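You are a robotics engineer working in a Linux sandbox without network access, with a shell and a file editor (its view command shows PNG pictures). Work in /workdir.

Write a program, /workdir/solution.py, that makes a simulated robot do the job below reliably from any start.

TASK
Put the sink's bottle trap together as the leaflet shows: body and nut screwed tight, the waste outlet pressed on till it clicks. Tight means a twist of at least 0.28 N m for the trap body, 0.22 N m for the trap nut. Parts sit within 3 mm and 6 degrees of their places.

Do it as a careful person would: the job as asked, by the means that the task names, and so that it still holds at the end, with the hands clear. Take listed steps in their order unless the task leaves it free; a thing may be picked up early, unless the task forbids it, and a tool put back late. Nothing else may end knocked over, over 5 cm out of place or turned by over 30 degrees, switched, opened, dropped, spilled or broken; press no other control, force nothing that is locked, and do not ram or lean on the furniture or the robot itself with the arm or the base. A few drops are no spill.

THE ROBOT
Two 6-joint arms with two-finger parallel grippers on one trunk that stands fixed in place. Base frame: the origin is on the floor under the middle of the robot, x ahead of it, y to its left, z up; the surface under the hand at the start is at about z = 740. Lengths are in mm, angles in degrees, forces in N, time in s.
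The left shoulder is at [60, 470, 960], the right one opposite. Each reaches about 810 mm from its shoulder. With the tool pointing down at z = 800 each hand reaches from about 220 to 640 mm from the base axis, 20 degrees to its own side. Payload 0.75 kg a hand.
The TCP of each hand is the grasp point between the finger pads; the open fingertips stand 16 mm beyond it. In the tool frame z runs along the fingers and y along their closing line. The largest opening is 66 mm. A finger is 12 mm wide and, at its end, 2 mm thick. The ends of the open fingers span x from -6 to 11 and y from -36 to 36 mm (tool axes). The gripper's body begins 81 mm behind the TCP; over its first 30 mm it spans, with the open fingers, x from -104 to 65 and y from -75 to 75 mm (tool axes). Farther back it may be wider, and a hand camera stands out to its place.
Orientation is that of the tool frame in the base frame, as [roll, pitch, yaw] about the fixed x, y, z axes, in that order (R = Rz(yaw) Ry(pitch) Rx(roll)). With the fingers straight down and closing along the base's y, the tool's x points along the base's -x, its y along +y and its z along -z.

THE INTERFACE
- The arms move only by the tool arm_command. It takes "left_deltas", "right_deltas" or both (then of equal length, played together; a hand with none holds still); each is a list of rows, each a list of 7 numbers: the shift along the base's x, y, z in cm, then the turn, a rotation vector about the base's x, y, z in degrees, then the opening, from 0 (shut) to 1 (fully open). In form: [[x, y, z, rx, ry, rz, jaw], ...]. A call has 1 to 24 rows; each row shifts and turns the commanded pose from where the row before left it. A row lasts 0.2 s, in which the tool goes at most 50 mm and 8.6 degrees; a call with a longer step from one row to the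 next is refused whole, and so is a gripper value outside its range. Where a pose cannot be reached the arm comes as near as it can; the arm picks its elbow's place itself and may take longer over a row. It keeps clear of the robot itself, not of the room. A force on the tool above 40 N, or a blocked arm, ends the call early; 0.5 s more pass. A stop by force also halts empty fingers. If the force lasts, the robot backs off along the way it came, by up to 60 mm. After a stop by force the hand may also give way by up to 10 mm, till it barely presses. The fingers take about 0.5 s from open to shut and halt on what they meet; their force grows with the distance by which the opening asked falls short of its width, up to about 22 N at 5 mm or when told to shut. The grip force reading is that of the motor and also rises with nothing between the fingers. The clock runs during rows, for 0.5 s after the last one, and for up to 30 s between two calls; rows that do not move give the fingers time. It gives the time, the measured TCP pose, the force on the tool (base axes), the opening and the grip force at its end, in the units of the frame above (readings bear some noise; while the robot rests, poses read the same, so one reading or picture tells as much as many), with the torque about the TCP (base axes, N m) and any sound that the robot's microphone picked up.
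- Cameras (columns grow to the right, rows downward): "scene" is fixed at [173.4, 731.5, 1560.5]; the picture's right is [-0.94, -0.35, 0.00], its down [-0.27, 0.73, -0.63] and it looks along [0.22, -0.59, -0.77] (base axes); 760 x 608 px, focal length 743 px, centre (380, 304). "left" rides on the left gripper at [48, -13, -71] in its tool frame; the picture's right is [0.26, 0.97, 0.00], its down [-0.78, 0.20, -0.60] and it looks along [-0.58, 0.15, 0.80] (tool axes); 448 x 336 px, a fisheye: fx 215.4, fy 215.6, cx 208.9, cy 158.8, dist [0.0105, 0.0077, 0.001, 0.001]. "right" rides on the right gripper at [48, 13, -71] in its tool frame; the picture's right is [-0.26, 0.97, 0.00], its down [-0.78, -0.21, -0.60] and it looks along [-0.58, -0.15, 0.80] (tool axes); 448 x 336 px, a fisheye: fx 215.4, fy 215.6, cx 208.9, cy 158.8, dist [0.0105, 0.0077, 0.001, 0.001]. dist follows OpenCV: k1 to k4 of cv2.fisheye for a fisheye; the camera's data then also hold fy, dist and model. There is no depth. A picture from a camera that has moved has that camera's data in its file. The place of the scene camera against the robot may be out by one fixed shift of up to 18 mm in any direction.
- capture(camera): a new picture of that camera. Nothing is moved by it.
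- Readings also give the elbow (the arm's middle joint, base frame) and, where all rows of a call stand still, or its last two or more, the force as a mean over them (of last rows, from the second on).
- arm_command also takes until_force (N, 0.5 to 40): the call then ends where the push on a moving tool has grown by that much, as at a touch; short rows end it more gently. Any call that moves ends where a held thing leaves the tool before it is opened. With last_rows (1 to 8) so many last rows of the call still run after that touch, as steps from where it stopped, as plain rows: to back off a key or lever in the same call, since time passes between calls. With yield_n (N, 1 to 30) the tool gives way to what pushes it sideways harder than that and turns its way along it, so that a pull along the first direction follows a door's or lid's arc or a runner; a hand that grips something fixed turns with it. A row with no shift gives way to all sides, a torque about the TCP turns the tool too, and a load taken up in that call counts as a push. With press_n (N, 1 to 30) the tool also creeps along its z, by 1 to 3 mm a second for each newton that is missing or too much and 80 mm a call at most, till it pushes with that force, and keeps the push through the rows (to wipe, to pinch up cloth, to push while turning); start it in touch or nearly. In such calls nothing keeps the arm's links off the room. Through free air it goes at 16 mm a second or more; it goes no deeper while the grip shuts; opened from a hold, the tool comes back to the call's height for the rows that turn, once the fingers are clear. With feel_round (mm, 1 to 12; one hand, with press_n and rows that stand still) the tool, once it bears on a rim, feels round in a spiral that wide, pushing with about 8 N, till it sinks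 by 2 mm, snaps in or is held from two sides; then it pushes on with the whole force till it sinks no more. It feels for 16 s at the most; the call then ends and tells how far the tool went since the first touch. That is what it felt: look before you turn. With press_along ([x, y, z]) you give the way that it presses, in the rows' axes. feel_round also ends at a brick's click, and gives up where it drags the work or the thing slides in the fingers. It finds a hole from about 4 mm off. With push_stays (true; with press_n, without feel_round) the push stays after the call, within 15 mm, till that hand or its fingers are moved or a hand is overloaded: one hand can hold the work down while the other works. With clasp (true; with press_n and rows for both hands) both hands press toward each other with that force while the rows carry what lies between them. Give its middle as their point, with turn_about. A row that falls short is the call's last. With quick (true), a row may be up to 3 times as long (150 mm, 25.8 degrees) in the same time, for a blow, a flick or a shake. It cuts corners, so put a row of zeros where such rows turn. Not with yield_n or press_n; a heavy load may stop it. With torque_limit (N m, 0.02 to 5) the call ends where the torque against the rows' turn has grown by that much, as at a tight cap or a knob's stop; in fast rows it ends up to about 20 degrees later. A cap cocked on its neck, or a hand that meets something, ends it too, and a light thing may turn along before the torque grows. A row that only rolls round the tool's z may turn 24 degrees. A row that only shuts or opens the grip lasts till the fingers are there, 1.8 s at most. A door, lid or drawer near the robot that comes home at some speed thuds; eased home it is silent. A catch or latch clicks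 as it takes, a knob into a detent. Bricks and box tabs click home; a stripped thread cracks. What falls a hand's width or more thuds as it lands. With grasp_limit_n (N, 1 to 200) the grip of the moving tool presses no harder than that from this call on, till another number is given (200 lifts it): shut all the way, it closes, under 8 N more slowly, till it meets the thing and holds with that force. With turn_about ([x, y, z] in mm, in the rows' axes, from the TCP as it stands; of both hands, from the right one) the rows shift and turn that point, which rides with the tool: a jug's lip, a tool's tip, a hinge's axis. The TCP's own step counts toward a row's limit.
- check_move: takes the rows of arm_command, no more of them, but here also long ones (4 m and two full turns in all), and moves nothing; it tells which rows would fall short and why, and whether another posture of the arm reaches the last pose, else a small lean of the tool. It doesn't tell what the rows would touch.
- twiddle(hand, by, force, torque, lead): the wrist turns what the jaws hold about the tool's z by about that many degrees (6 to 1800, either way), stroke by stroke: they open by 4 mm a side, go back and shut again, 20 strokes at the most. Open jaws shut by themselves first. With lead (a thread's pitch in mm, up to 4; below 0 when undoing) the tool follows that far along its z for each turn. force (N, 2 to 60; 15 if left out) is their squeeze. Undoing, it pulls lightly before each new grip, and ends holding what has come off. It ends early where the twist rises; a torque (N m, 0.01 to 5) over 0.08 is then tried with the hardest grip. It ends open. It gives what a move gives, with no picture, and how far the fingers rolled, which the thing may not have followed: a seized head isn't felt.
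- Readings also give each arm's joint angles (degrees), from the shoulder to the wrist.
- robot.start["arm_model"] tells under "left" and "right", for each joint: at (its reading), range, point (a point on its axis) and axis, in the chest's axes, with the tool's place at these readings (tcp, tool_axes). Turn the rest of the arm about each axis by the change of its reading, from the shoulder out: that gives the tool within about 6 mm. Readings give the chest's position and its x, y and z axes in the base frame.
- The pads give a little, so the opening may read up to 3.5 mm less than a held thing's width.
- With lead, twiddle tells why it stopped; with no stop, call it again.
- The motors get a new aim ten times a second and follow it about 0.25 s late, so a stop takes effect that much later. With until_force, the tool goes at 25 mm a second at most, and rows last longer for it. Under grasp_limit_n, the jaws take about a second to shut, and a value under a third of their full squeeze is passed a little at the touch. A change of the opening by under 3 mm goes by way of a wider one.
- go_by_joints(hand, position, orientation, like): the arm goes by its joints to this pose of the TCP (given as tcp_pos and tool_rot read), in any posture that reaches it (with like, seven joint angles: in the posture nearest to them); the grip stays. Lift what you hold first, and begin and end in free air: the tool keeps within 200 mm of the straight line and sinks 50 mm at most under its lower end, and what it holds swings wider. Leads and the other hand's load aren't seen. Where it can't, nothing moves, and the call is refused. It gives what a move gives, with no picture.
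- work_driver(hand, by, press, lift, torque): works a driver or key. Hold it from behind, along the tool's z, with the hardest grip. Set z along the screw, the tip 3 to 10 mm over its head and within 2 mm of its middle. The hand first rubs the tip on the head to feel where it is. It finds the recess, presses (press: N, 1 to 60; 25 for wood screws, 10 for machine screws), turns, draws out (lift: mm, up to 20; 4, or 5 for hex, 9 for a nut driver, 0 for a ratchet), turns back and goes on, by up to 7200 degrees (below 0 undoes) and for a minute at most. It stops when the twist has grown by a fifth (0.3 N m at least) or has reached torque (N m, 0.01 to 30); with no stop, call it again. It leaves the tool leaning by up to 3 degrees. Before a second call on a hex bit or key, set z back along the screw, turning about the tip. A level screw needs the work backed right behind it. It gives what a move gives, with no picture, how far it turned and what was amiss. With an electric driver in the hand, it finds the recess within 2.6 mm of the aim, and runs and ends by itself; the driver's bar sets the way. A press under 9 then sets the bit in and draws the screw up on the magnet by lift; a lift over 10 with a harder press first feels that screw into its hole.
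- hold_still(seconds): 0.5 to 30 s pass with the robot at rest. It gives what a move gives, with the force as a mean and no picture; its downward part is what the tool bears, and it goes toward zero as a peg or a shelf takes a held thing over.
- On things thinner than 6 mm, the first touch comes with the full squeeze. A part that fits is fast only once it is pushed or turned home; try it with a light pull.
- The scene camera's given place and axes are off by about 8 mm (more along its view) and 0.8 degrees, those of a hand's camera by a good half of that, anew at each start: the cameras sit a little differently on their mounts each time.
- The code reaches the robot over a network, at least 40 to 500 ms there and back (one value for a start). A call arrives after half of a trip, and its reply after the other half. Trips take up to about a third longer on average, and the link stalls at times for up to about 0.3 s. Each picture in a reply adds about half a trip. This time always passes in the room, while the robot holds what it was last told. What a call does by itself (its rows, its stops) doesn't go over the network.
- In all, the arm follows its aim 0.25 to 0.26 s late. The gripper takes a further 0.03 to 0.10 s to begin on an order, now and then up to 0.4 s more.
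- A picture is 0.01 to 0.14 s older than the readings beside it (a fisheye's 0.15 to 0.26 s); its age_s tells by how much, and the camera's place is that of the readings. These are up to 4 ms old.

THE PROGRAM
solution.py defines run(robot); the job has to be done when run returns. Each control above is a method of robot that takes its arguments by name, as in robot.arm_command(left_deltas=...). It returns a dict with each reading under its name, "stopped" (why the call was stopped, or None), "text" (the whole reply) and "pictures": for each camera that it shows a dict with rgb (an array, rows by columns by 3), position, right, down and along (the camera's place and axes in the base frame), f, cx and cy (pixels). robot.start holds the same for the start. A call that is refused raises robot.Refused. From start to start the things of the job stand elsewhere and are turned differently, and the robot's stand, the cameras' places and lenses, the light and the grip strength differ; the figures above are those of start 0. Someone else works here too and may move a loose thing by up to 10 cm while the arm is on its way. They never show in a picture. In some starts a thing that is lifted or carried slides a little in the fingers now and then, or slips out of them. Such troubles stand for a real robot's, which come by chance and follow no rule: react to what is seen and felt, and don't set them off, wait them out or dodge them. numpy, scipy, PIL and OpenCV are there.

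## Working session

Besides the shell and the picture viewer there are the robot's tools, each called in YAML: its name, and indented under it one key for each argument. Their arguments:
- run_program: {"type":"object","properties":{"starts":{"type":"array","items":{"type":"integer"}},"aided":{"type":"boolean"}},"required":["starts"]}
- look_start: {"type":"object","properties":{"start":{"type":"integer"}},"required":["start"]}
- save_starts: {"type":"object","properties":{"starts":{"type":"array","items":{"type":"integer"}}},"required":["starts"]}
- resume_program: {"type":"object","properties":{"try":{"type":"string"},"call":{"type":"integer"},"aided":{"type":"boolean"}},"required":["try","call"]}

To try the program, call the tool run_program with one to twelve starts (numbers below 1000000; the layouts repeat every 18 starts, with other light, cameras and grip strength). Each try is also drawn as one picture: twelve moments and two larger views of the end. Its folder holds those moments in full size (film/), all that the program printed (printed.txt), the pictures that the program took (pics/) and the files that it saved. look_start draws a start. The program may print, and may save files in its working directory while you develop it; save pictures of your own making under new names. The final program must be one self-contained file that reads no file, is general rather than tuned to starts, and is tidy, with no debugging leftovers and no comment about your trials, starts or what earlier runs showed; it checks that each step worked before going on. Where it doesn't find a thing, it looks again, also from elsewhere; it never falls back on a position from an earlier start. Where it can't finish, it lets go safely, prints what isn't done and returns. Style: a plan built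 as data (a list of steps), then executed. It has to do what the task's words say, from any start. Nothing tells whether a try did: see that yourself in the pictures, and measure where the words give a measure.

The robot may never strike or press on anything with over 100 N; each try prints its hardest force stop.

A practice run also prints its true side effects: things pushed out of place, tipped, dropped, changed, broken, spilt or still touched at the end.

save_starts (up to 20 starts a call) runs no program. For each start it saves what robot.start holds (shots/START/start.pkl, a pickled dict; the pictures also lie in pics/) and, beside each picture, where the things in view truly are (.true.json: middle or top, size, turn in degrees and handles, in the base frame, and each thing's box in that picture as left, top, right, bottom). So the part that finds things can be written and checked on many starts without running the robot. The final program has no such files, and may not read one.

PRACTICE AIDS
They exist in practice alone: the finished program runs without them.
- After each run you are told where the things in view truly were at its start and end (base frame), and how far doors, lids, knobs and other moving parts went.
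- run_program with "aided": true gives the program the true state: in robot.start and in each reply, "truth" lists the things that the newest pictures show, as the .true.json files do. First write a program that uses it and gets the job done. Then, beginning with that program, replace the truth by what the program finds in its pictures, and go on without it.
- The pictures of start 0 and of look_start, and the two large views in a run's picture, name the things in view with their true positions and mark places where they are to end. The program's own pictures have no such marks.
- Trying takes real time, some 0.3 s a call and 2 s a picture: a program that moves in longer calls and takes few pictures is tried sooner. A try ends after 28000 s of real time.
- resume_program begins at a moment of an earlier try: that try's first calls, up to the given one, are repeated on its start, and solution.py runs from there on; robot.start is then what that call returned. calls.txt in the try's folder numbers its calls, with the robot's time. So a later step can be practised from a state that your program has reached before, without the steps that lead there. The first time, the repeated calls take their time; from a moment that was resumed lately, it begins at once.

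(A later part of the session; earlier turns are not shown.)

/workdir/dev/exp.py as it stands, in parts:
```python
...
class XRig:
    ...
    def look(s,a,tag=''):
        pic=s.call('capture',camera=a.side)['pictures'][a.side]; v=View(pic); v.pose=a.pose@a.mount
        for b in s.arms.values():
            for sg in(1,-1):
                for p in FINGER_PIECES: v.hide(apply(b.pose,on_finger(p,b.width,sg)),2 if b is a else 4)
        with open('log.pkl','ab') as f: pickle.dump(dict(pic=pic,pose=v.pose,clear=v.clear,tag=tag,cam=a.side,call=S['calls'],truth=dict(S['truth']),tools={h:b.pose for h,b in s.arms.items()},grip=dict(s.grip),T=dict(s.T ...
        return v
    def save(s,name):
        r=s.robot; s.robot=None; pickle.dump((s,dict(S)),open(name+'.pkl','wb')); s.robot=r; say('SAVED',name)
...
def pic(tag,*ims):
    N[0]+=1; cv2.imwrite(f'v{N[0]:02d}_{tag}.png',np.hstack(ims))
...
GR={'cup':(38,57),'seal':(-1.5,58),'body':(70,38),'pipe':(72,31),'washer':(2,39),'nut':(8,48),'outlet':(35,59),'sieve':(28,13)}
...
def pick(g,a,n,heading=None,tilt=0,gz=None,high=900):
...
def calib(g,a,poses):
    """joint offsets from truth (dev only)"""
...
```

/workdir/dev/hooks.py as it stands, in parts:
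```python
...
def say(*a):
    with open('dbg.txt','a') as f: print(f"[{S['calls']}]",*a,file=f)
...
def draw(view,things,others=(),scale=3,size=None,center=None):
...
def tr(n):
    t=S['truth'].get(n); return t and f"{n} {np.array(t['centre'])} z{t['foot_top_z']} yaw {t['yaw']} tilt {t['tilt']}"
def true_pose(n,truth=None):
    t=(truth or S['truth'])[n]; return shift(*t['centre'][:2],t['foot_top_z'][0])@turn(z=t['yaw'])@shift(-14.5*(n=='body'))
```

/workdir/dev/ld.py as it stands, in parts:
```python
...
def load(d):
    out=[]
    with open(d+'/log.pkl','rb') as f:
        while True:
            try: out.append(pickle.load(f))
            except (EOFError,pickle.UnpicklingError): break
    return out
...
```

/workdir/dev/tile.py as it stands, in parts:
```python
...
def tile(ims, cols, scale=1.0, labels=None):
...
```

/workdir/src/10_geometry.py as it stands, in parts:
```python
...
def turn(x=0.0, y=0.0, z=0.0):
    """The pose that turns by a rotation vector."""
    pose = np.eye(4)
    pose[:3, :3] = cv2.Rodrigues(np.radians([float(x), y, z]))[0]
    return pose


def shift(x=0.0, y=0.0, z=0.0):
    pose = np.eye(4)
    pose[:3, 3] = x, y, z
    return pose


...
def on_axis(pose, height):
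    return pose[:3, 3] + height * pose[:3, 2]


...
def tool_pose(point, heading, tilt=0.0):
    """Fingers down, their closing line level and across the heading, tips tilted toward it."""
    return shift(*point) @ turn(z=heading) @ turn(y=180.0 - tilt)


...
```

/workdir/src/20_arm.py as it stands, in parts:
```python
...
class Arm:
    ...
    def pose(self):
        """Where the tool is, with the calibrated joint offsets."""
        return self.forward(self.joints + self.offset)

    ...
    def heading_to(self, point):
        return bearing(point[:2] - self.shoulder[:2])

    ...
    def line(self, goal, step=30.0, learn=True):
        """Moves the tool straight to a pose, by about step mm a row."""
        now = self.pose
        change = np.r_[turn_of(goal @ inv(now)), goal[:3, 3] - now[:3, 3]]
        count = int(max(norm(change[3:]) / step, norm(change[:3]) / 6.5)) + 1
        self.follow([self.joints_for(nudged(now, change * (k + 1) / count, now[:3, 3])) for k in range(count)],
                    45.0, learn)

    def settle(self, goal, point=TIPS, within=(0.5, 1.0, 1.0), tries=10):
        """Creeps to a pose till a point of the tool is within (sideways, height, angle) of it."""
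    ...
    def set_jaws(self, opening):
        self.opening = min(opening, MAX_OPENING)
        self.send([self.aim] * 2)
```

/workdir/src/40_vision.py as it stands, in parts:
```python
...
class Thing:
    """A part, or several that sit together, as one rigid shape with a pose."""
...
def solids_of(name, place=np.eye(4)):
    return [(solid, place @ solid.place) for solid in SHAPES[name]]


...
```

```bash
cd /workdir && cat dev/hooks.py dev/exp.py dev/build.py dev/tile.py dev/ld.py solution.py
```

```text
import os; os.environ['OPENBLAS_NUM_THREADS']='1'
import sys, pickle, time; sys.path[:0]=['/workdir/build','/workdir/dev']
import sol; from sol import *
cv2.setNumThreads(1); np.set_printoptions(suppress=True,linewidth=200,precision=1)
S=dict(calls=0,truth={},pics=0,t=0,last=None)
def say(*a):
    with open('dbg.txt','a') as f: print(f"[{S['calls']}]",*a,file=f)
SKIP=('left_','right_','chest','left joints','right joints','text','truth','pictures','time_s','taken')
class Spy:
    def __init__(s,r):
        s._r=r; s.start=r.start; s.Refused=r.Refused; s._note(r.start)
    def _note(s,r):
        for t in r.get('truth',[]): S['truth'][t['name'].split()[-1]]=t
    def __getattr__(s,n):
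        def f(**kw):
            r=getattr(s._r,n)(**kw); S['calls']+=n!='check_move'; s._note(r); S['t']=r.get('time_s',S['t'])
            x={k:v for k,v in r.items() if not k.startswith(SKIP) and v}
            if x and n!='check_move': say('  REPLY',n,x)
            with open('calls.pkl','ab') as fh: pickle.dump((S['calls'],n,kw,{k:v for k,v in r.items() if k!='pictures'}),fh)
            return r
        return f
def draw(view,things,others=(),scale=3,size=None,center=None):
    im=cv2.resize(np.ascontiguousarray(np.clip(view.image[...,2::-1],0,255).astype(np.uint8)),None,fx=scale,fy=scale,interpolation=cv2.INTER_CUBIC); al=[]
    for th,c in zip(things,[(0,255,0),(255,0,255),(0,255,255),(255,255,0)]*4):
        uv=view.edges(th,[*things,*others],3).pixels; al.append(uv)
        for u in np.round((uv+.5)*scale-1).astype(int): im[max(u[1],0):u[1]+2,max(u[0],0):u[0]+2]=c
    if size:
        al=np.vstack(al+[np.zeros((0,2))]); c=view.pixels(center) if center is not None else (al.min(0)+al.max(0))/2 if len(al) else view.centre
        im=cv2.getRectSubPix(im,(size,size),tuple(np.round(c*scale)+.5))
    return np.ascontiguousarray(im[::-1,::-1])
def tr(n):
    t=S['truth'].get(n); return t and f"{n} {np.array(t['centre'])} z{t['foot_top_z']} yaw {t['yaw']} tilt {t['tilt']}"
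def true_pose(n,truth=None):
    t=(truth or S['truth'])[n]; return shift(*t['centre'][:2],t['foot_top_z'][0])@turn(z=t['yaw'])@shift(-14.5*(n=='body'))
from hooks import *
class XRig:
    def __init__(s,robot):
        s.robot=Spy(robot); s.arms={h:Arm(s,h) for h in('left','right')}; s.T={}; s.grip={}
        for h,a in s.arms.items(): a.mount,q=find_mount(View(robot.start['pictures'][h]),a.reading,a.width); say('mount',a.mount[:3,3],q)
    def call(s,n,**kw):
        r=getattr(s.robot,n)(**kw)
        if 'left_tcp_pos' in r:
            for a in s.arms.values(): a.read(r)
        return r
    def look(s,a,tag=''):
        pic=s.call('capture',camera=a.side)['pictures'][a.side]; v=View(pic); v.pose=a.pose@a.mount
        for b in s.arms.values():
            for sg in(1,-1):
                for p in FINGER_PIECES: v.hide(apply(b.pose,on_finger(p,b.width,sg)),2 if b is a else 4)
        with open('log.pkl','ab') as f: pickle.dump(dict(pic=pic,pose=v.pose,clear=v.clear,tag=tag,cam=a.side,call=S['calls'],truth=dict(S['truth']),tools={h:b.pose for h,b in s.arms.items()},grip=dict(s.grip),T=dict(s.T)),f)
        return v
    def save(s,name):
        r=s.robot; s.robot=None; pickle.dump((s,dict(S)),open(name+'.pkl','wb')); s.robot=r; say('SAVED',name)
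def resume(robot,f):
    g,s=pickle.load(open('/workdir/runs/'+f+'.pkl','rb')); S.update(s); g.robot=Spy(robot); return g
N=[0]
def pic(tag,*ims):
    N[0]+=1; cv2.imwrite(f'v{N[0]:02d}_{tag}.png',np.hstack(ims))
def st(a,goal=None,tag=''):
    say(tag,a.side,'tips',apply(a.pose,TIPS),'' if goal is None else f'miss {goal[:3,3]-a.pose[:3,3]} {turn_of(goal@inv(a.pose))}','lag',(a.aim-a.joints),'F',a.force,'M',np.array2string(a.moment,precision=2),'w',a.width)
GR={'cup':(38,57),'seal':(-1.5,58),'body':(70,38),'pipe':(72,31),'washer':(2,39),'nut':(8,48),'outlet':(35,59),'sieve':(28,13)}
def locate(g,a,n,rng=12):
    th=Thing(solids_of(n),g.T[n]); v=g.look(a,n); sh=grid((rng,1),(rng,1),(0,1)); sc=search(v,th,sh); th.pose=shift(*sh[sc.argmax()])@th.pose
    fit([v],[th],[(th,on_axis(th.pose,GR[n][0]),[1.5,1.5,5,5,5,2.5])]); g.T[n]=th.pose
    say('locate',n,on_axis(th.pose,GR[n][0])-on_axis(true_pose(n),GR[n][0]),'tilt',swing(UP,th.pose[:3,2]),'q %.2f %d'%agreement(v,th)); pic('loc_'+n,draw(v,[th],size=420))
def pick(g,a,n,heading=None,tilt=0,gz=None,high=900):
    g.T[n]=true_pose(n); z,w=GR[n]; z=z if gz is None else gz; top=SHAPES[n][0].height
    heading=a.heading_to(g.T[n][:3,3]) if heading is None else heading
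    G=lambda dz:tool_pose(on_axis(g.T[n],z)+UP*dz,heading,tilt)@shift(*-TIPS)
    a.opening=66; a.line(G(high-740-z)); a.line(G(top-z+22)); locate(g,a,n,16); a.opening=min(66,max(w+18,45))
    a.line(G(top-z+6),8); a.settle(G(top-z+6),within=(1,2,1.5)); locate(g,a,n,4)
    a.line(G(1),5); ok=a.settle(G(0),within=(.8,.8,1.5)); st(a,G(0),f'at {ok}')
    a.set_jaws(0); st(a,None,'shut'); g.grip[n]=inv(a.pose)@g.T[n]; g.grip[n][1,3]-=on_axis(g.grip[n],z)[1]
    a.line(shift(z=15)@a.pose,5); a.line(G(high-740-z)); st(a,None,'lifted'); say(tr(n))
def calib(g,a,poses):
    """joint offsets from truth (dev only)"""
    A=[];b=[]
    for P in poses:
        a.line(P); v=g.look(a,'survey'); W=Thing([p for n in SHAPES for p in solids_of(n,true_pose(n))],np.eye(4)); tcp=a.pose[:3,3]; p0=v.pose
        E=v.edges(W,(),4); rng=np.random.default_rng(0); best=np.zeros(6)
        for sd in(3,2,1,.5,.3):
            G=best+rng.normal(size=(1200,6))*sd; G[0]=best
            X=np.einsum('gnj,gjk->gnk',E.points[None]-tcp-G[:,None,3:],Rotation.from_rotvec(G[:,:3],degrees=True).as_matrix())+tcp
            best=G[np.clip(v.contrast(v.pixels(X),E.normals,E.steps,2),-5,30).sum(1).argmax()]
        v.pose=nudged(p0,best,tcp); fit([v],[W],[(v,tcp,[3,3,3,4,4,4])]); D=v.pose@inv(p0); J=a.jacobian(a.joints,tcp); e=np.r_[turn_of(D),apply(D,tcp)-tcp]
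        say('calib',e,agreement(v,W)[0]); w=1/np.repeat([.3,1.5],3); A.append(J*w[:,None]); b.append((e+J@a.offset)*w)
        M=np.vstack(A); a.offset=np.linalg.solve(M.T@M+np.eye(6)/9,M.T@np.concatenate(b))
    say('offset',a.offset)
import glob, os
os.makedirs('/workdir/build',exist_ok=True)
open('/workdir/build/sol.py','w').write('\n\n'.join(open(f).read() for f in sorted(glob.glob('/workdir/src/[0-9]*.py'))))
import cv2, numpy as np, sys
def tile(ims, cols, scale=1.0, labels=None):
    ims=[cv2.resize(i,None,fx=scale,fy=scale,interpolation=cv2.INTER_AREA if scale<1 else cv2.INTER_CUBIC) for i in ims]
    h=max(i.shape[0] for i in ims); w=max(i.shape[1] for i in ims)
    rows=(len(ims)+cols-1)//cols
    out=np.zeros((rows*h,cols*w,3),np.uint8)
    for k,i in enumerate(ims):
        if i.ndim==2: i=cv2.cvtColor(i,cv2.COLOR_GRAY2BGR)
        out[(k//cols)*h:(k//cols)*h+i.shape[0],(k%cols)*w:(k%cols)*w+i.shape[1]]=i
        if labels: 
            cv2.putText(out,str(labels[k]),((k%cols)*w+3,(k//cols)*h+14),0,0.5,(0,0,0),3)
            cv2.putText(out,str(labels[k]),((k%cols)*w+3,(k//cols)*h+14),0,0.5,(0,255,255),1)
    return out
if __name__=='__main__':
    out,cols,scale=sys.argv[1],int(sys.argv[2]),float(sys.argv[3])
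    fs=sys.argv[4:]
    cv2.imwrite(out,tile([cv2.imread(f) for f in fs],cols,scale,[f.replace('/pics','').replace('.png','')[-30:] for f in fs]))
import pickle, numpy as np, cv2, sys
sys.path.insert(0,'/workdir/dev')
from tile import tile
def load(d):
    out=[]
    with open(d+'/log.pkl','rb') as f:
        while True:
            try: out.append(pickle.load(f))
            except (EOFError,pickle.UnpicklingError): break
    return out
def bgr(e): return np.ascontiguousarray((e['pic'] if 'pic' in e else e)['rgb'][...,::-1])
import sys; sys.path.insert(0,'/workdir/dev')
from exp import *
def run(robot):
    g=XRig(robot); L,R=g.arms['left'],g.arms['right']
    park={'left':tool_pose([300,380,1000],-20),'right':tool_pose([300,-380,1000],20)}
    L.line(park['left']); calib(g,R,[tool_pose([360,-70,980],50,-10),tool_pose([400,-80,920],20,0)]); R.line(park['right'])
    calib(g,L,[tool_pose([420,250,1000],-30,-15),tool_pose([400,120,920],-20,0)]); g.save('cal')
    for n in ('seal','washer','nut','sieve','outlet','pipe','body','cup'):
        p=true_pose(n)[:3,3]; a,o=(L,R) if p[1]>0 else (R,L); d=norm(p[:2]-a.shoulder[:2]); tilt=np.degrees(np.arcsin(max(0,d-560)/200))
        o.line(park[o.side]); pick(g,a,n,-80 if n=='seal' else None,tilt,high=910+GR[n][0]*.5)
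        back=a.pose; P=tool_pose([310,0,930+GR[n][0]*.5],a.heading_to(np.array([310,0]))*1.5,tilt*0)@shift(*-TIPS); a.line(P)
        th=Thing(solids_of(n),a.pose@g.grip[n]); c=on_axis(th.pose,SHAPES[n][0].middle); v=g.look(a,'held '+n); ims=[draw(v,[th],size=480)]
        for dz,tl in((-15,60),(-60,85)):
            hd=o.heading_to(c); o.line(tool_pose(c,hd,tl)@shift(z=-150)); o.line(shift(*c)@turn(z=hd)@shift(-65,0,dz)@tool_pose([0,0,0],0,tl)); v=g.look(o,'side '+n); ims.append(draw(v,[th],size=480))
        pic('held_'+n,*ims); o.line(o.pose@shift(z=-100)); o.line(park[o.side])
        a.line(back); G=g.T[n]@inv(g.grip[n]); a.line(shift(z=12)@G); a.settle(shift(z=8)@G,within=(1.5,3,1.5)); a.line(shift(z=-1)@G,3,False); a.set_jaws(66); a.line(back); say(tr(n))
```

```bash
cd /workdir && ls runs/008_start2 runs/008_start14 && cat runs/008_start2/dbg.txt && python3 dev/tile.py view/a.png 3 1 runs/008_start2/v0*.png runs/008_start14/v0*.png; ls start0/pics
```

```text
runs/008_start14:
cal.pkl
calls.pkl
calls.txt
dbg.txt
film
film.png
log.pkl
pics
printed.txt
solution.py
v01_loc_seal.png
v02_loc_seal.png
v03_held_seal.png

runs/008_start2:
cal.pkl
calls.pkl
calls.txt
dbg.txt
film
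film.png
log.pkl
pics
printed.txt
solution.py
v01_loc_seal.png
v02_loc_seal.png
v03_held_seal.png
[0] mount [ 43.3 -13.2 -72.6] 0.8936170212765957
[0] mount [ 46.9   8.3 -66. ] 0.8563829787234043
[3] calib [ 0.8  3.7 -1.8 -0.4 -4.5  2.3] 0.7135414777753158
[5] calib [-0.   0.5 -0.3  1.5 -0.1 -0.9] 0.6759144005330404
[5] offset [-1.7  0.7 -1.3  3.6  2.4  0.4]
[8] calib [-2.2  0.8  1.6  1.1 -0.6 -1.8] 0.8206993810776784
[10] calib [-0.1 -1.2 -0.3 -4.8 -1.5  0.4] 0.7574694699360023
[10] offset [-0.7 -0.6  1.1  2.  -1.4  0.6]
[10] SAVED cal
[14] locate seal [-1.4  2.8  0.8] tilt [ 0.3  0.1 -0. ] q 0.98 243
[16] locate seal [-1.4  2.8  1. ] tilt [ 0.1  0.1 -0. ] q 0.98 248
[19] at True left tips [291.4 301.6 751.1] miss [0.2 0.2 0.3] [ 0.  -0.3  0. ] lag [ 0.4  0.  -0.5 -0.5 -0.7  1. ] F [-0.9  2.2  1.5] M [ 0.04  0.07 -0.03] w 66.0
[20] shut left tips [292.7 300.  751.2]  lag [ 0.3  0.  -0.5 -0.5 -0.3  1. ] F [-1.   1.3  1.1] M [ 0.04  0.05 -0.05] w 57.5
[22] lifted left tips [290.3 300.7 923.1]  lag [ 0.1 -0.9 -0.6 -0.4 -0.4  0.2] F [ 0.1 -0.9 -3.1] M [-0.04  0.02  0.05] w 57.5
[22] seal [291. 300. 929.] z[927.0, 932.0] yaw -97.0 tilt 1
[31]   REPLY arm_command {'right hand out of reach, approached as far as the arm can': "row 2 (row 2: the arm would meet the robot's body; short by 5.0 mm and 0.0 degrees)"}
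000_left.json
000_left.png
000_right.json
000_right.png
000_scene.json
000_scene.png
```

View /workdir/start0/pics/000_scene.png

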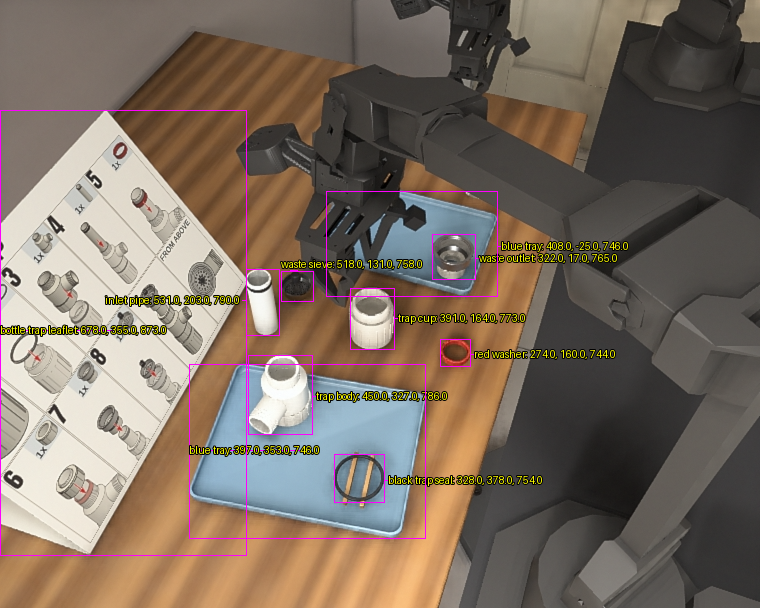

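View /workdir/view/a.png

```text
read_image /workdir/view/a.png failed: ret.returncode=1, ret.stderr=b'convert: the picture is 4320x960 pixels; each side may be at most 4096\n'
```

```bash
cd /workdir && ls view; ls runs/002_start10 runs/003_start0 runs/003_start0/pics | head -60
```

```text
a.png
b.png
runs/002_start10:
pics

runs/003_start0:
calls.txt
film
film.png
pics
printed.txt
solution.py

runs/003_start0/pics:
000_left.json
000_left.png
000_right.json
000_right.png
000_scene.json
000_scene.png
055_left.json
055_left.png
```

```bash
cd /workdir && python3 - <<'E'
import cv2,sys,numpy as np
sys.path.insert(0,'dev')
from tile import tile
a=cv2.imread('runs/008_start2/v03_held_seal.png'); b=cv2.imread('runs/008_start14/v03_held_seal.png')
cv2.imwrite('view/a.png',np.vstack([a,b]))
E
```

```text
(no output)
```

View /workdir/view/a.png

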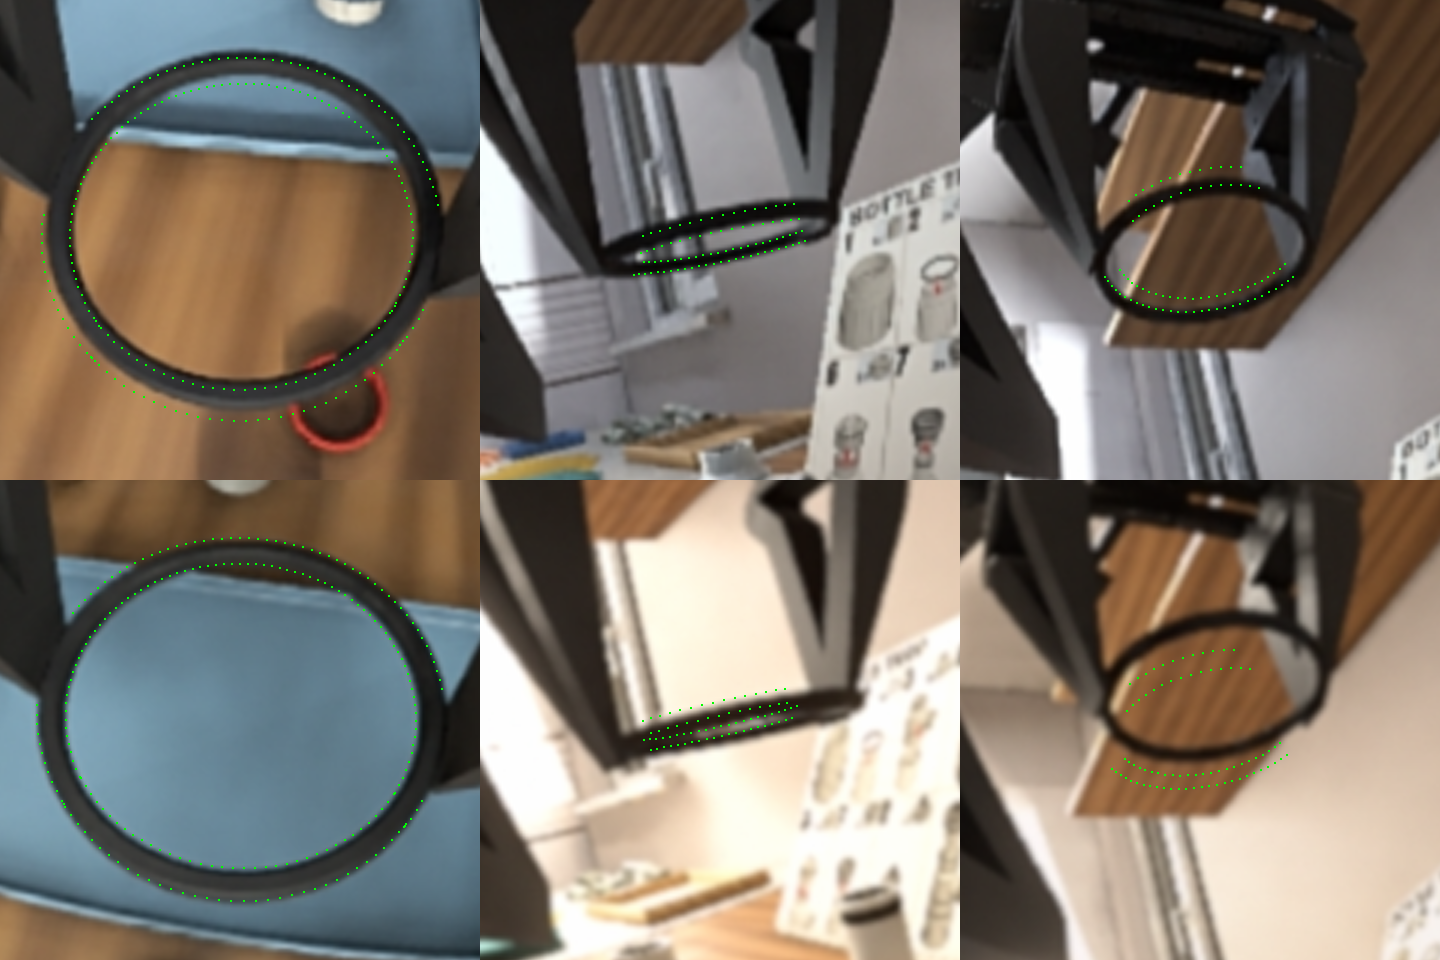

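```bash
cd /workdir && cat > solution.py <<'E'
import sys; sys.path.insert(0,'/workdir/dev')
from exp import *
def run(robot):
    g=XRig(robot); L,R=g.arms['left'],g.arms['right']
    park={'left':tool_pose([300,380,1000],-20),'right':tool_pose([300,-380,1000],20)}
    L.line(park['left']); calib(g,R,[tool_pose([360,-70,980],50,-10),tool_pose([400,-80,920],20,0)]); R.line(park['right'])
    calib(g,L,[tool_pose([420,250,1000],-30,-15),tool_pose([400,120,920],-20,0)]); g.save('cal')
    for n in ('sieve','outlet','washer','nut','pipe','body','cup'):
        p=true_pose(n)[:3,3]; a,o=(L,R) if p[1]>0 else (R,L); d=norm(p[:2]-a.shoulder[:2]); tilt=np.degrees(np.arcsin(max(0,d-560)/200))
        o.line(park[o.side]); pick(g,a,n,-80 if n=='seal' else None,tilt,high=910+GR[n][0]*.5)
        back=a.pose; P=tool_pose([340,0,950+GR[n][0]*.5],a.heading_to(np.array([340,0]))*1.5,tilt*0)@shift(*-TIPS); a.line(P)
        th=Thing(solids_of(n),a.pose@g.grip[n]); c=on_axis(th.pose,SHAPES[n][0].middle); v=g.look(a,'held '+n); ims=[draw(v,[th],size=480)]
        try:
          for k,(dz,tl) in enumerate(((-15,60),(-55,80))):
            hd=o.heading_to(c)
            if k==0: o.line(tool_pose(c,hd,tl)@shift(z=-130))
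            o.line(shift(*c)@turn(z=hd)@shift(-60,0,dz)@tool_pose([0,0,0],0,tl)); v=g.look(o,'side '+n); ims.append(draw(v,[th],size=480))
          o.line(tool_pose(c,hd,60)@shift(z=-130))
        except Failed as e: say('FAILED',e)
        pic('held_'+n,*ims); o.line(park[o.side])
        a.line(back); G=g.T[n]@inv(g.grip[n]); a.line(shift(z=12)@G); a.settle(shift(z=8)@G,within=(1.5,3,1.5)); a.line(shift(z=-1)@G,3,False); a.set_jaws(66); a.line(back); say(tr(n))
E
```

```text
(no output)
```

run_program:
  starts: [2,14]
  aided: true

```text
start 2: the program ran to its end; ended at 335 s after 216 calls; force stops 0; side effects: none; picture: runs/009_start2/film.png
truly, at the start (base frame, mm): trap cup middle [437.0, 70.0, 773.0], turned -110.0 degrees; black trap seal middle [293.0, 299.0, 754.0], turned -96.0 degrees; inlet pipe middle [515.0, -203.0, 790.0], turned -65.0 degrees; red washer middle [272.0, -5.0, 744.0], turned -63.0 degrees; waste sieve middle [455.0, -26.0, 758.0], turned 35.0 degrees; trap body middle [454.0, 279.0, 786.0], turned -61.0 degrees; trap nut middle [283.0, 75.0, 752.0], turned 158.0 degrees; waste outlet middle [301.0, -225.0, 765.0], turned -158.0 degrees; blue tray middle [344.0, -197.0, 746.0], turned -82.0 degrees; blue tray middle [354.0, 257.0, 746.0], turned -96.0 degrees
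truly, at the end (base frame, mm): trap cup middle [442.0, 65.0, 773.0], turned -114.0 degrees; black trap seal middle [294.0, 299.0, 754.0], turned -97.0 degrees; inlet pipe middle [516.0, -202.0, 790.0], turned -60.0 degrees; red washer middle [272.0, -5.0, 744.0], turned -64.0 degrees; waste sieve middle [455.0, -26.0, 758.0], turned 35.0 degrees; trap body middle [458.0, 276.0, 786.0], turned -64.0 degrees; trap nut middle [283.0, 74.0, 752.0], turned 158.0 degrees; waste outlet middle [303.0, -226.0, 765.0], turned -153.0 degrees; bottle trap leaflet middle [643.0, 138.0, 873.0], turned -83.0 degrees; blue tray middle [355.0, 257.0, 746.0], turned -97.0 degrees; blue tray middle [344.0, -197.0, 746.0], turned -83.0 degrees

start 14: the program ran to its end; ended at 357 s after 221 calls; force stops 0; side effects: none; picture: runs/009_start14/film.png
truly, at the start (base frame, mm): trap cup middle [312.0, 80.0, 773.0], turned 30.0 degrees; black trap seal middle [293.0, 343.0, 754.0], turned -86.0 degrees; inlet pipe middle [446.0, 127.0, 790.0], turned 86.0 degrees; red washer middle [300.0, 161.0, 744.0], turned 88.0 degrees; waste sieve middle [455.0, -226.0, 758.0], turned 112.0 degrees; trap body middle [356.0, 252.0, 786.0], turned -173.0 degrees; trap nut middle [509.0, -31.0, 752.0], turned 143.0 degrees; waste outlet middle [349.0, -243.0, 761.0], turned -165.0 degrees; blue tray middle [317.0, -68.0, 746.0], turned -88.0 degrees; blue tray middle [361.0, 313.0, 746.0], turned -86.0 degrees
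truly, at the end (base frame, mm): trap cup middle [311.0, 79.0, 773.0], turned 29.0 degrees; black trap seal middle [293.0, 343.0, 754.0], turned -86.0 degrees; inlet pipe middle [445.0, 127.0, 790.0], turned 86.0 degrees; red washer middle [298.0, 158.0, 744.0], turned 88.0 degrees; waste sieve middle [457.0, -226.0, 758.0], turned 111.0 degrees; trap body middle [357.0, 251.0, 786.0], turned -173.0 degrees; trap nut middle [509.0, -31.0, 752.0], turned 143.0 degrees; waste outlet middle [350.0, -241.0, 761.0], turned -165.0 degrees; blue tray middle [317.0, -68.0, 746.0], turned -88.0 degrees; blue tray middle [361.0, 313.0, 746.0], turned -86.0 degrees; bottle trap leaflet middle [671.0, 260.0, 873.0], turned -102.0 degrees
```

```bash
cd /workdir && cut -c1-190 runs/009_start2/dbg.txt | tail -n +10 && python3 - <<'E'
import cv2,sys,numpy as np,glob
f=lambda n:cv2.imread(glob.glob(f'runs/009_start2/v*held_{n}.png')[0])
cv2.imwrite('view/a.png',np.vstack([f(n) for n in('sieve','outlet','washer')]))
cv2.imwrite('view/b.png',np.vstack([f(n) for n in('nut','pipe','body','cup')]))
E
```

```text
[14] locate sieve [-1.3 -1.5 -0.2] tilt [ 0.9 -1.5  0. ] q 0.69 201
[19] locate sieve [-1.3 -1.4 -0.3] tilt [ 1.2 -2.   0. ] q 0.69 209
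[26] at True right tips [453.8 -26.7 768. ] miss [-0.  -0.7 -0.3] [-0.2  0.2  0.5] lag [-0.1 -0.4 -1.2 -0.1  0.2  0. ] F [-4.7 -5.9  1.1] M [ 0.03 -0.09 -0.04] w 45.2
[27] shut right tips [454.3 -26.7 768.3]  lag [-0.1 -0.4 -1.1  0.   0.1  0. ] F [-3.6 -3.4  2. ] M [-0.05  0.05 -0.03] w 12.6
[29] lifted right tips [452.7 -29.5 921.6]  lag [-0.2 -1.7 -1.8  0.2  0.5 -0.3] F [-0.2 -1.1 -2.1] M [ 0.01  0.   -0.01] w 12.6
[29] sieve [453. -29. 912.] z[893.0, 931.0] yaw 36.0 tilt 1
[33]   REPLY arm_command {'left hand out of reach, approached as far as the arm can': "row 1 (row 1: the arm can't take that pose from this posture; short by 15.0 mm and 0.0 degrees)"}
[33] FAILED the left arm stopped short: out of reach
[41] sieve [455. -26. 758.] z[740.0, 777.0] yaw 35.0 tilt 0
[45] locate outlet [-0.6  3.4  1.1] tilt [ 0.1 -1.   0. ] q 0.72 235
[49] locate outlet [-0.8  3.6  0.9] tilt [-0.7 -1.2  0. ] q 0.69 253
[51] at True right tips [ 300.  -221.4  779.8] miss [0.2 0.  0.1] [ 0.1 -0.  -0.2] lag [ 0.2 -0.1 -0.4  0.1 -0.1 -0.1] F [-0.1 -0.3  1.3] M [-0.02  0.06 -0.07] w 66.1
[52] shut right tips [ 299.8 -221.5  779.6]  lag [ 0.2 -0.1 -0.3  0.1 -0.1  0.4] F [ 0.2 -0.   0.9] M [ 0.02 -0.01  0.02] w 58.8
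[54] lifted right tips [ 300.5 -220.7  935.1]  lag [ 0.2 -1.1 -0.6 -0.2 -0.3  0.6] F [ 0.8  0.1 -3.1] M [ 0.04 -0.01  0.03] w 58.7
[54] outlet [ 301. -223.  919.] z[898.0, 940.0] yaw -157.0 tilt 0
[69] outlet [ 303. -226.  765.] z[744.0, 786.0] yaw -153.0 tilt 0
[73] locate washer [-0.4  2.7  0.8] tilt [-1.1  0.2  0. ] q 0.79 187
[75] locate washer [-0.4  2.7  0.5] tilt [-1.5  0.3  0. ] q 0.74 214
[76] at True right tips [272.2  -2.1 742.2] miss [-0.7 -0.3  0.3] [ 0.1  0.1 -0.1] lag [ 0.4 -0.4  0.  -0.  -0.4  0.5] F [-0.1  0.1  1.7] M [-0.08 -0.04  0.07] w 57.0
[77] shut right tips [271.6  -2.1 741.7]  lag [ 0.4 -0.5  0.1 -0.  -0.5  0.4] F [0.4 0.4 2.9] M [-0.1  -0.02 -0.01] w 38.1
[79] lifted right tips [270.2  -3.4 912.9]  lag [ 0.2 -1.5 -1.3  0.2 -0.1  0. ] F [-0.5  0.4 -2.2] M [ 0.05 -0.04 -0.04] w 38.1
[79] washer [270.  -6. 915.] z[910.0, 920.0] yaw -64.0 tilt 1
[95] washer [272.  -5. 744.] z[740.0, 749.0] yaw -64.0 tilt 0
[99] locate nut [-0.1  2.9 -0.2] tilt [-0.1 -0.2  0. ] q 0.94 227
[107] locate nut [-0.3  2.8 -0.2] tilt [-0.3 -0.3  0. ] q 0.92 252
[114] at True left tips [283.2  77.5 748.1] miss [-0.4  0.3 -0.3] [ 0.   0.1 -0.3] lag [ 0.1 -1.8  0.4 -0.1 -0.1  0.5] F [ 2.3 -3.7 -2.3] M [ 0.01 -0.05 -0.06] w 66.0
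[115] shut left tips [282.   78.7 748.1]  lag [ 0.1 -1.8  0.4 -0.3 -0.5  0.5] F [ 2.  -3.2 -0.4] M [ 0.02 -0.02 -0.02] w 47.3
[117] lifted left tips [282.6  77.1 914.4]  lag [ 0.  -1.9 -0.5 -0.3 -0.1 -0. ] F [ 0.3 -0.3 -2.9] M [-0.06  0.02  0.06] w 47.3
[117] nut [282.  75. 920.] z[907.0, 932.0] yaw 158.0 tilt 0
[133] nut [283.  74. 752.] z[740.0, 764.0] yaw 158.0 tilt 0
[137] locate pipe [-1.3 -0.9 -0.4] tilt [-0.5 -0.3  0. ] q 0.87 139
[141] locate pipe [-1.3 -0.8 -0. ] tilt [-0.5 -0.3  0. ] q 0.84 152
[142] at True right tips [ 513.5 -204.4  811.3] miss [0.1 0.6 0.6] [ 0.1 -0.3  0.3] lag [ 0.3 -0.6  0.3 -0.3 -0.5  0. ] F [0.4 0.8 2. ] M [ 0.03  0.1  -0.05] w 49.1
[143] shut right tips [ 513.1 -204.9  811. ]  lag [ 0.3 -0.6  0.2 -0.2 -0.5  0.2] F [-2.1 -1.4  2.7] M [ 0.08 -0.12 -0.04] w 30.7
[145] lifted right tips [ 514.  -203.3  945. ]  lag [ 0.2 -2.3 -0.6 -0.2  0.1  0.2] F [ 0.5 -0.3 -2.1] M [ 0.02 -0.05  0.03] w 30.7
[145] pipe [ 516. -202.  924.] z[873.0, 974.0] yaw -64.0 tilt 0
[159] pipe [ 516. -202.  790.] z[740.0, 840.0] yaw -60.0 tilt 0
[163] locate body [-1.9  0.1  1.4] tilt [ 0.9 -0.2  0. ] q 0.81 202
[165] locate body [-2.2  0.3  1.8] tilt [ 0.7 -0.5  0. ] q 0.80 203
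[169] at True left tips [445.  291.2 815.5] miss [-0.3  0.7  0.3] [ 0.  -0.1 -0.1] lag [-0.1 -0.3 -0.7 -0.6 -0.4  0.4] F [-3.1  1.5  1.4] M [-0.02  0.1   0.07] w 55.8
[170] shut left tips [445.2 290.8 815.6]  lag [-0.2 -0.3 -0.6 -0.6 -0.3  0.4] F [-3.3  1.9  1.6] M [-0.03  0.13 -0.02] w 39.0
[172] lifted left tips [444.1 291.3 949.3]  lag [-0.7 -1.7 -0.8 -0.3  0.1 -0. ] F [ 1.   0.2 -3.8] M [-0.07 -0.04 -0.03] w 38.9
[172] body [452. 279. 921.] z[878.0, 964.0] yaw -64.0 tilt 1
[188] body [458. 276. 786.] z[744.0, 828.0] yaw -64.0 tilt 0
[192] locate cup [0.7 0.9 1.8] tilt [ 0.2 -0.1  0. ] q 0.71 218
[194] locate cup [0.4 1.1 1.6] tilt [-0.2 -0.4  0. ] q 0.75 238
[195] at True left tips [437.8  71.5 779.6] miss [-0.4 -0.4  0. ] [ 0.1  0.  -0.1] lag [-0.4 -0.6  0.3 -0.1 -0.1  0.6] F [ 0.2 -0.4  1.4] M [ 0.08 -0.01 -0.06] w 65.8
[196] shut left tips [437.7  71.8 779.5]  lag [-0.4 -0.8  0.5 -0.2 -0.4  0.6] F [-1.2  1.3  2.8] M [ 0.16 -0.02 -0.04] w 57.0
[198] lifted left tips [439.2  69.6 927.9]  lag [-0.1 -3.9  2.3 -0.3 -1.5  0.1] F [ 0.5 -1.1 -2.8] M [-0.06 -0.02  0.04] w 57.0
[198] cup [438.  70. 922.] z[889.0, 956.0] yaw -111.0 tilt 1
[216] cup [442.  65. 773.] z[740.0, 806.0] yaw -114.0 tilt 0Traceback (most recent call last):
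  File "<stdin>", line 3, in <module>
    return _nx.concatenate(arrs, 0, dtype=dtype, casting=casting)
           ~~~~~~~~~~~~~~~^^^^^^^^^^^^^^^^^^^^^^^^^^^^^^^^^^^^^^^
ValueError: all the input array dimensions except for the concatenation axis must match exactly, but along dimension 1, the array at index 0 has size 480 and the array at index 1 has size 1440
```

View /workdir/view/a.png

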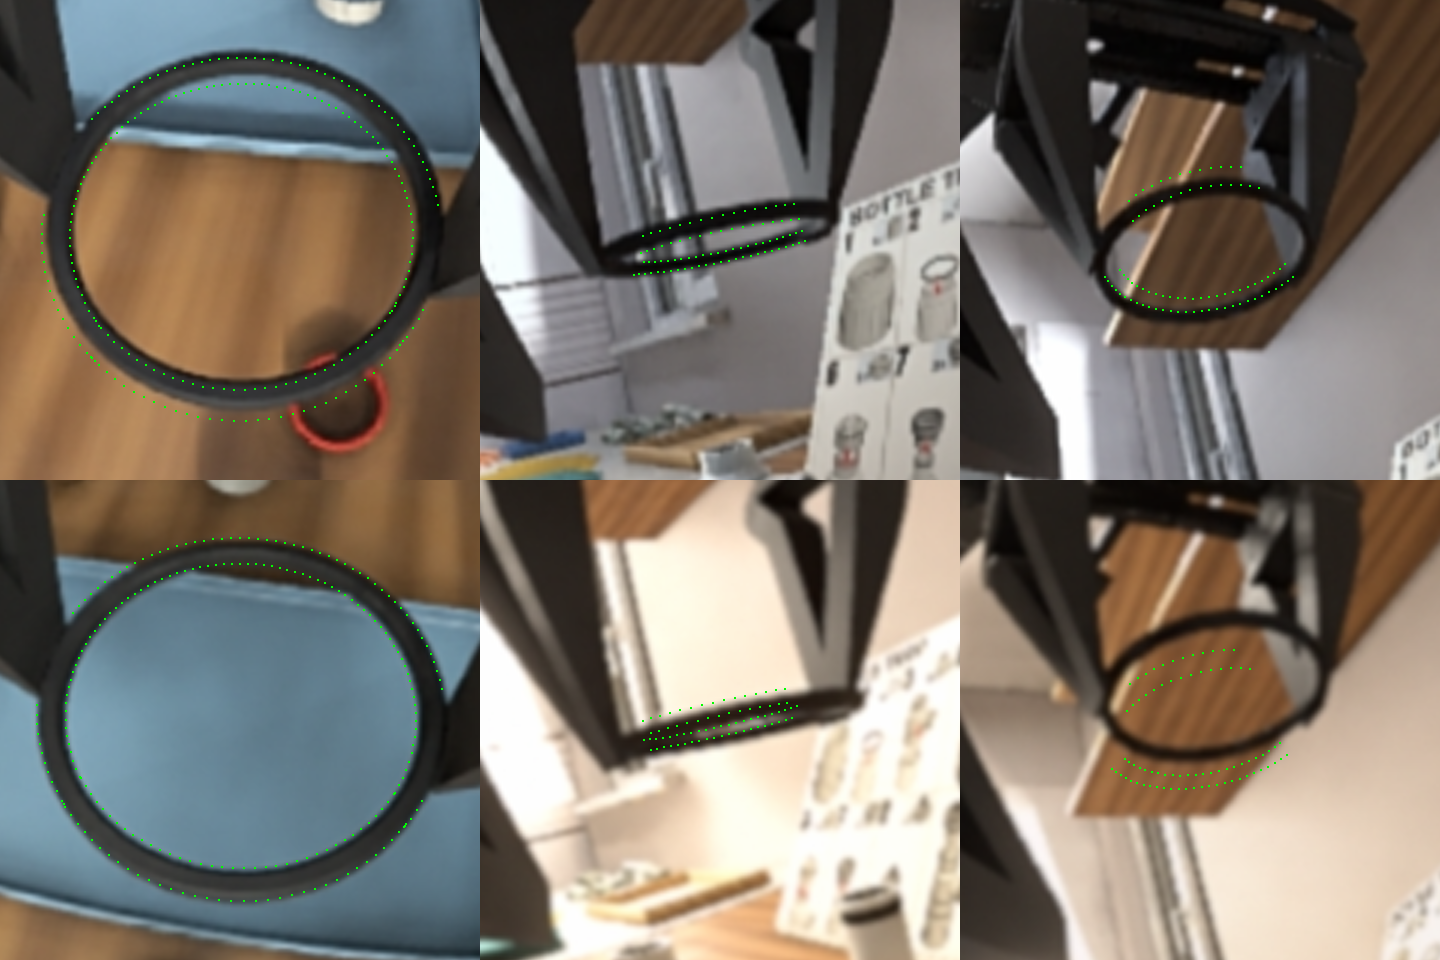

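View /workdir/view/b.png

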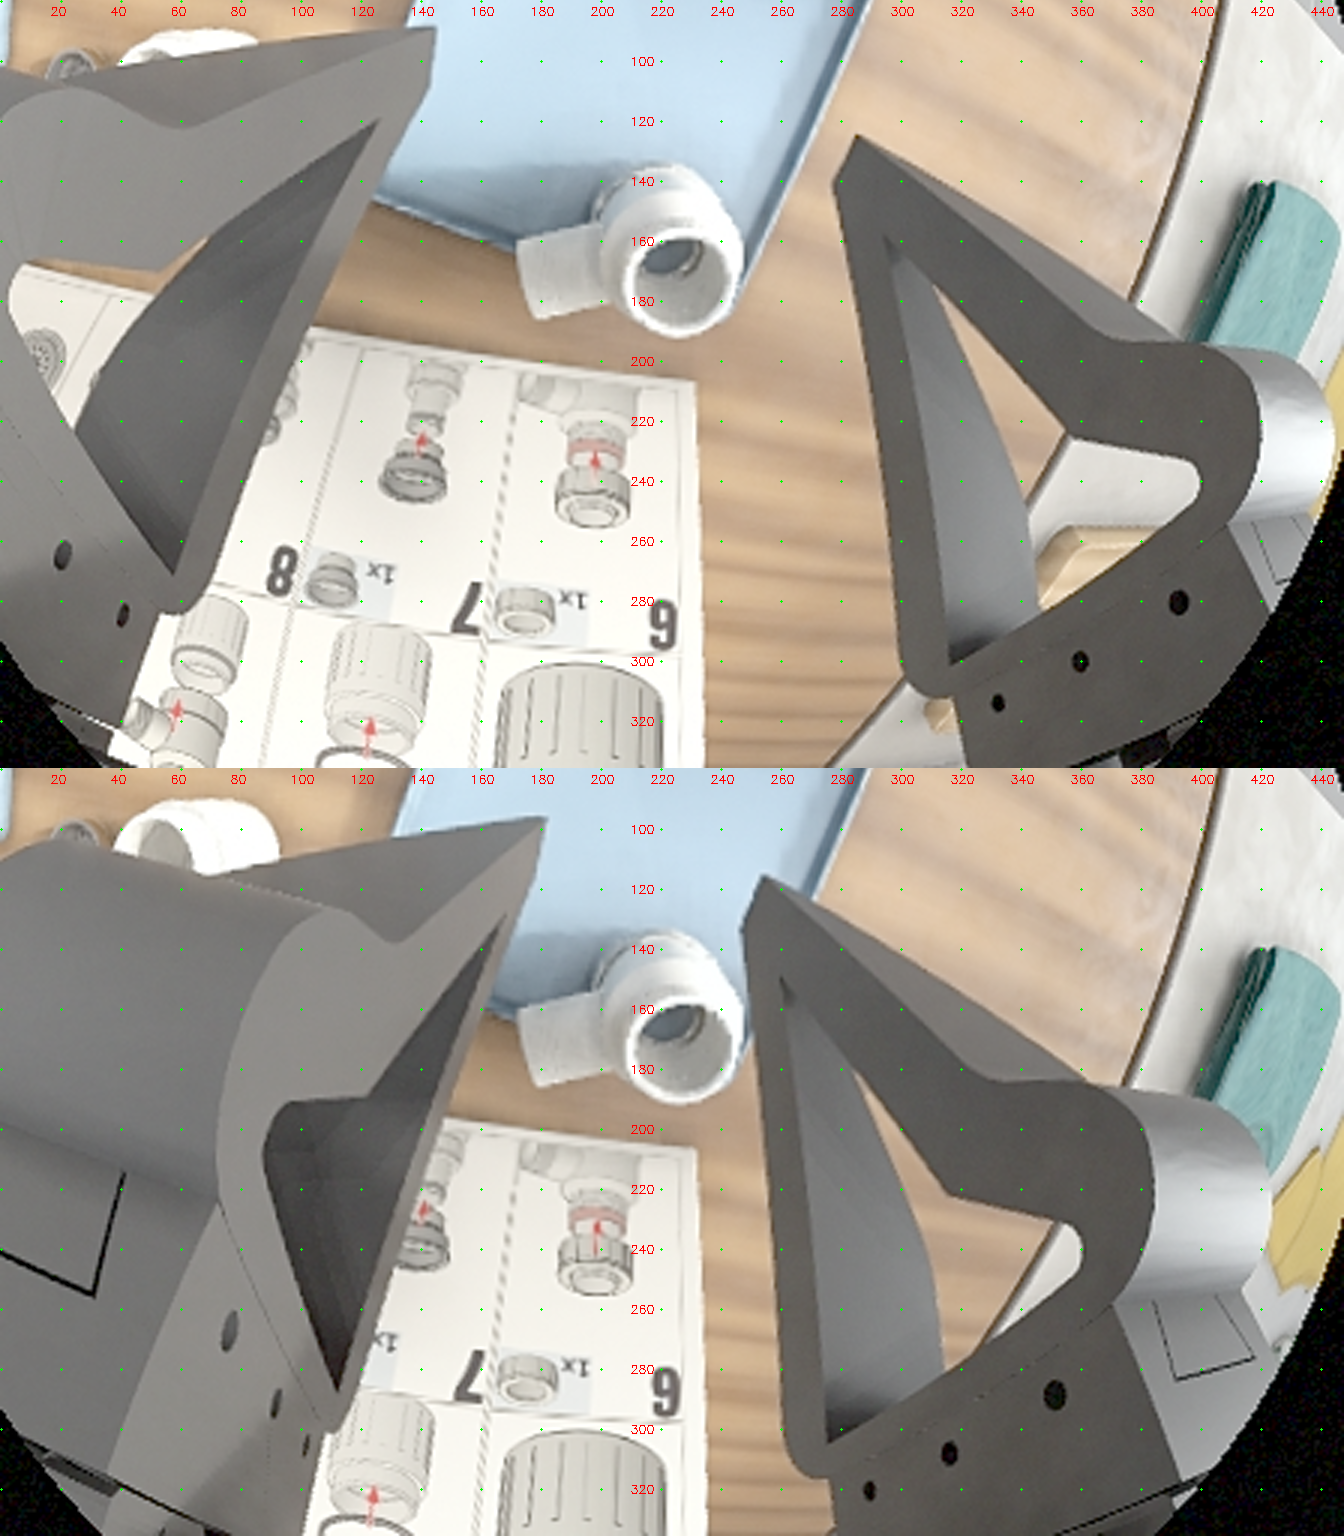

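```bash
cd /workdir && rm view/*; cat >> dev/ld.py <<'E'
def calls(d):
    out={}
    with open(d+'/calls.pkl','rb') as f:
        while True:
            try: c=pickle.load(f); out[c[0]]=c[1:]
            except (EOFError,pickle.UnpicklingError): break
    return out
E
grep -E "REPLY|FAILED" runs/009_start14/dbg.txt; python3 - <<'E'
import cv2,sys,numpy as np,glob
sys.path.insert(0,'dev')
from ld import *
np.set_printoptions(suppress=True,precision=1,linewidth=200)
C=calls('runs/009_start2')
for k in (32,33):
    print(k,C[k][0],C[k][2]['left_joint angles'],C[k][2]['left_tcp_pos'],C[k][2]['time_s'])
print(np.array(C[33][1]['left_deltas']))
f=lambda n,s=2:cv2.imread(glob.glob(f'runs/009_start{s}/v*held_{n}.png')[0])
cv2.imwrite('view/a.png',tile([f('sieve',14),f('outlet'),f('washer')],1,.8))
cv2.imwrite('view/b.png',tile([f(n) for n in('nut','pipe','body','cup')],1,.8))
E
```

```text
32 arm_command [59.9, -10.5, 0.0, 129.4, 4.5, 2.6, -7.5] [278.4, 91.4, 1017.0] 49.0
33 arm_command [60.0, -8.5, 0.0, 129.2, 4.9, 0.7, -7.5] [281.1, 86.2, 1008.2] 49.9
[[ 0.5 -1.2 -2.2  0.   0.4 -0.2  1. ]
 [ 0.6 -1.3 -2.  -0.1 -0.1 -0.4  1. ]
 [ 0.6 -1.2 -2.  -0.2  0.2 -0.1  1. ]
 [ 0.6 -1.2 -2.  -0.2  0.2 -0.2  1. ]
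 [ 0.   0.   0.  -0.   0.   0.   1. ]]
```

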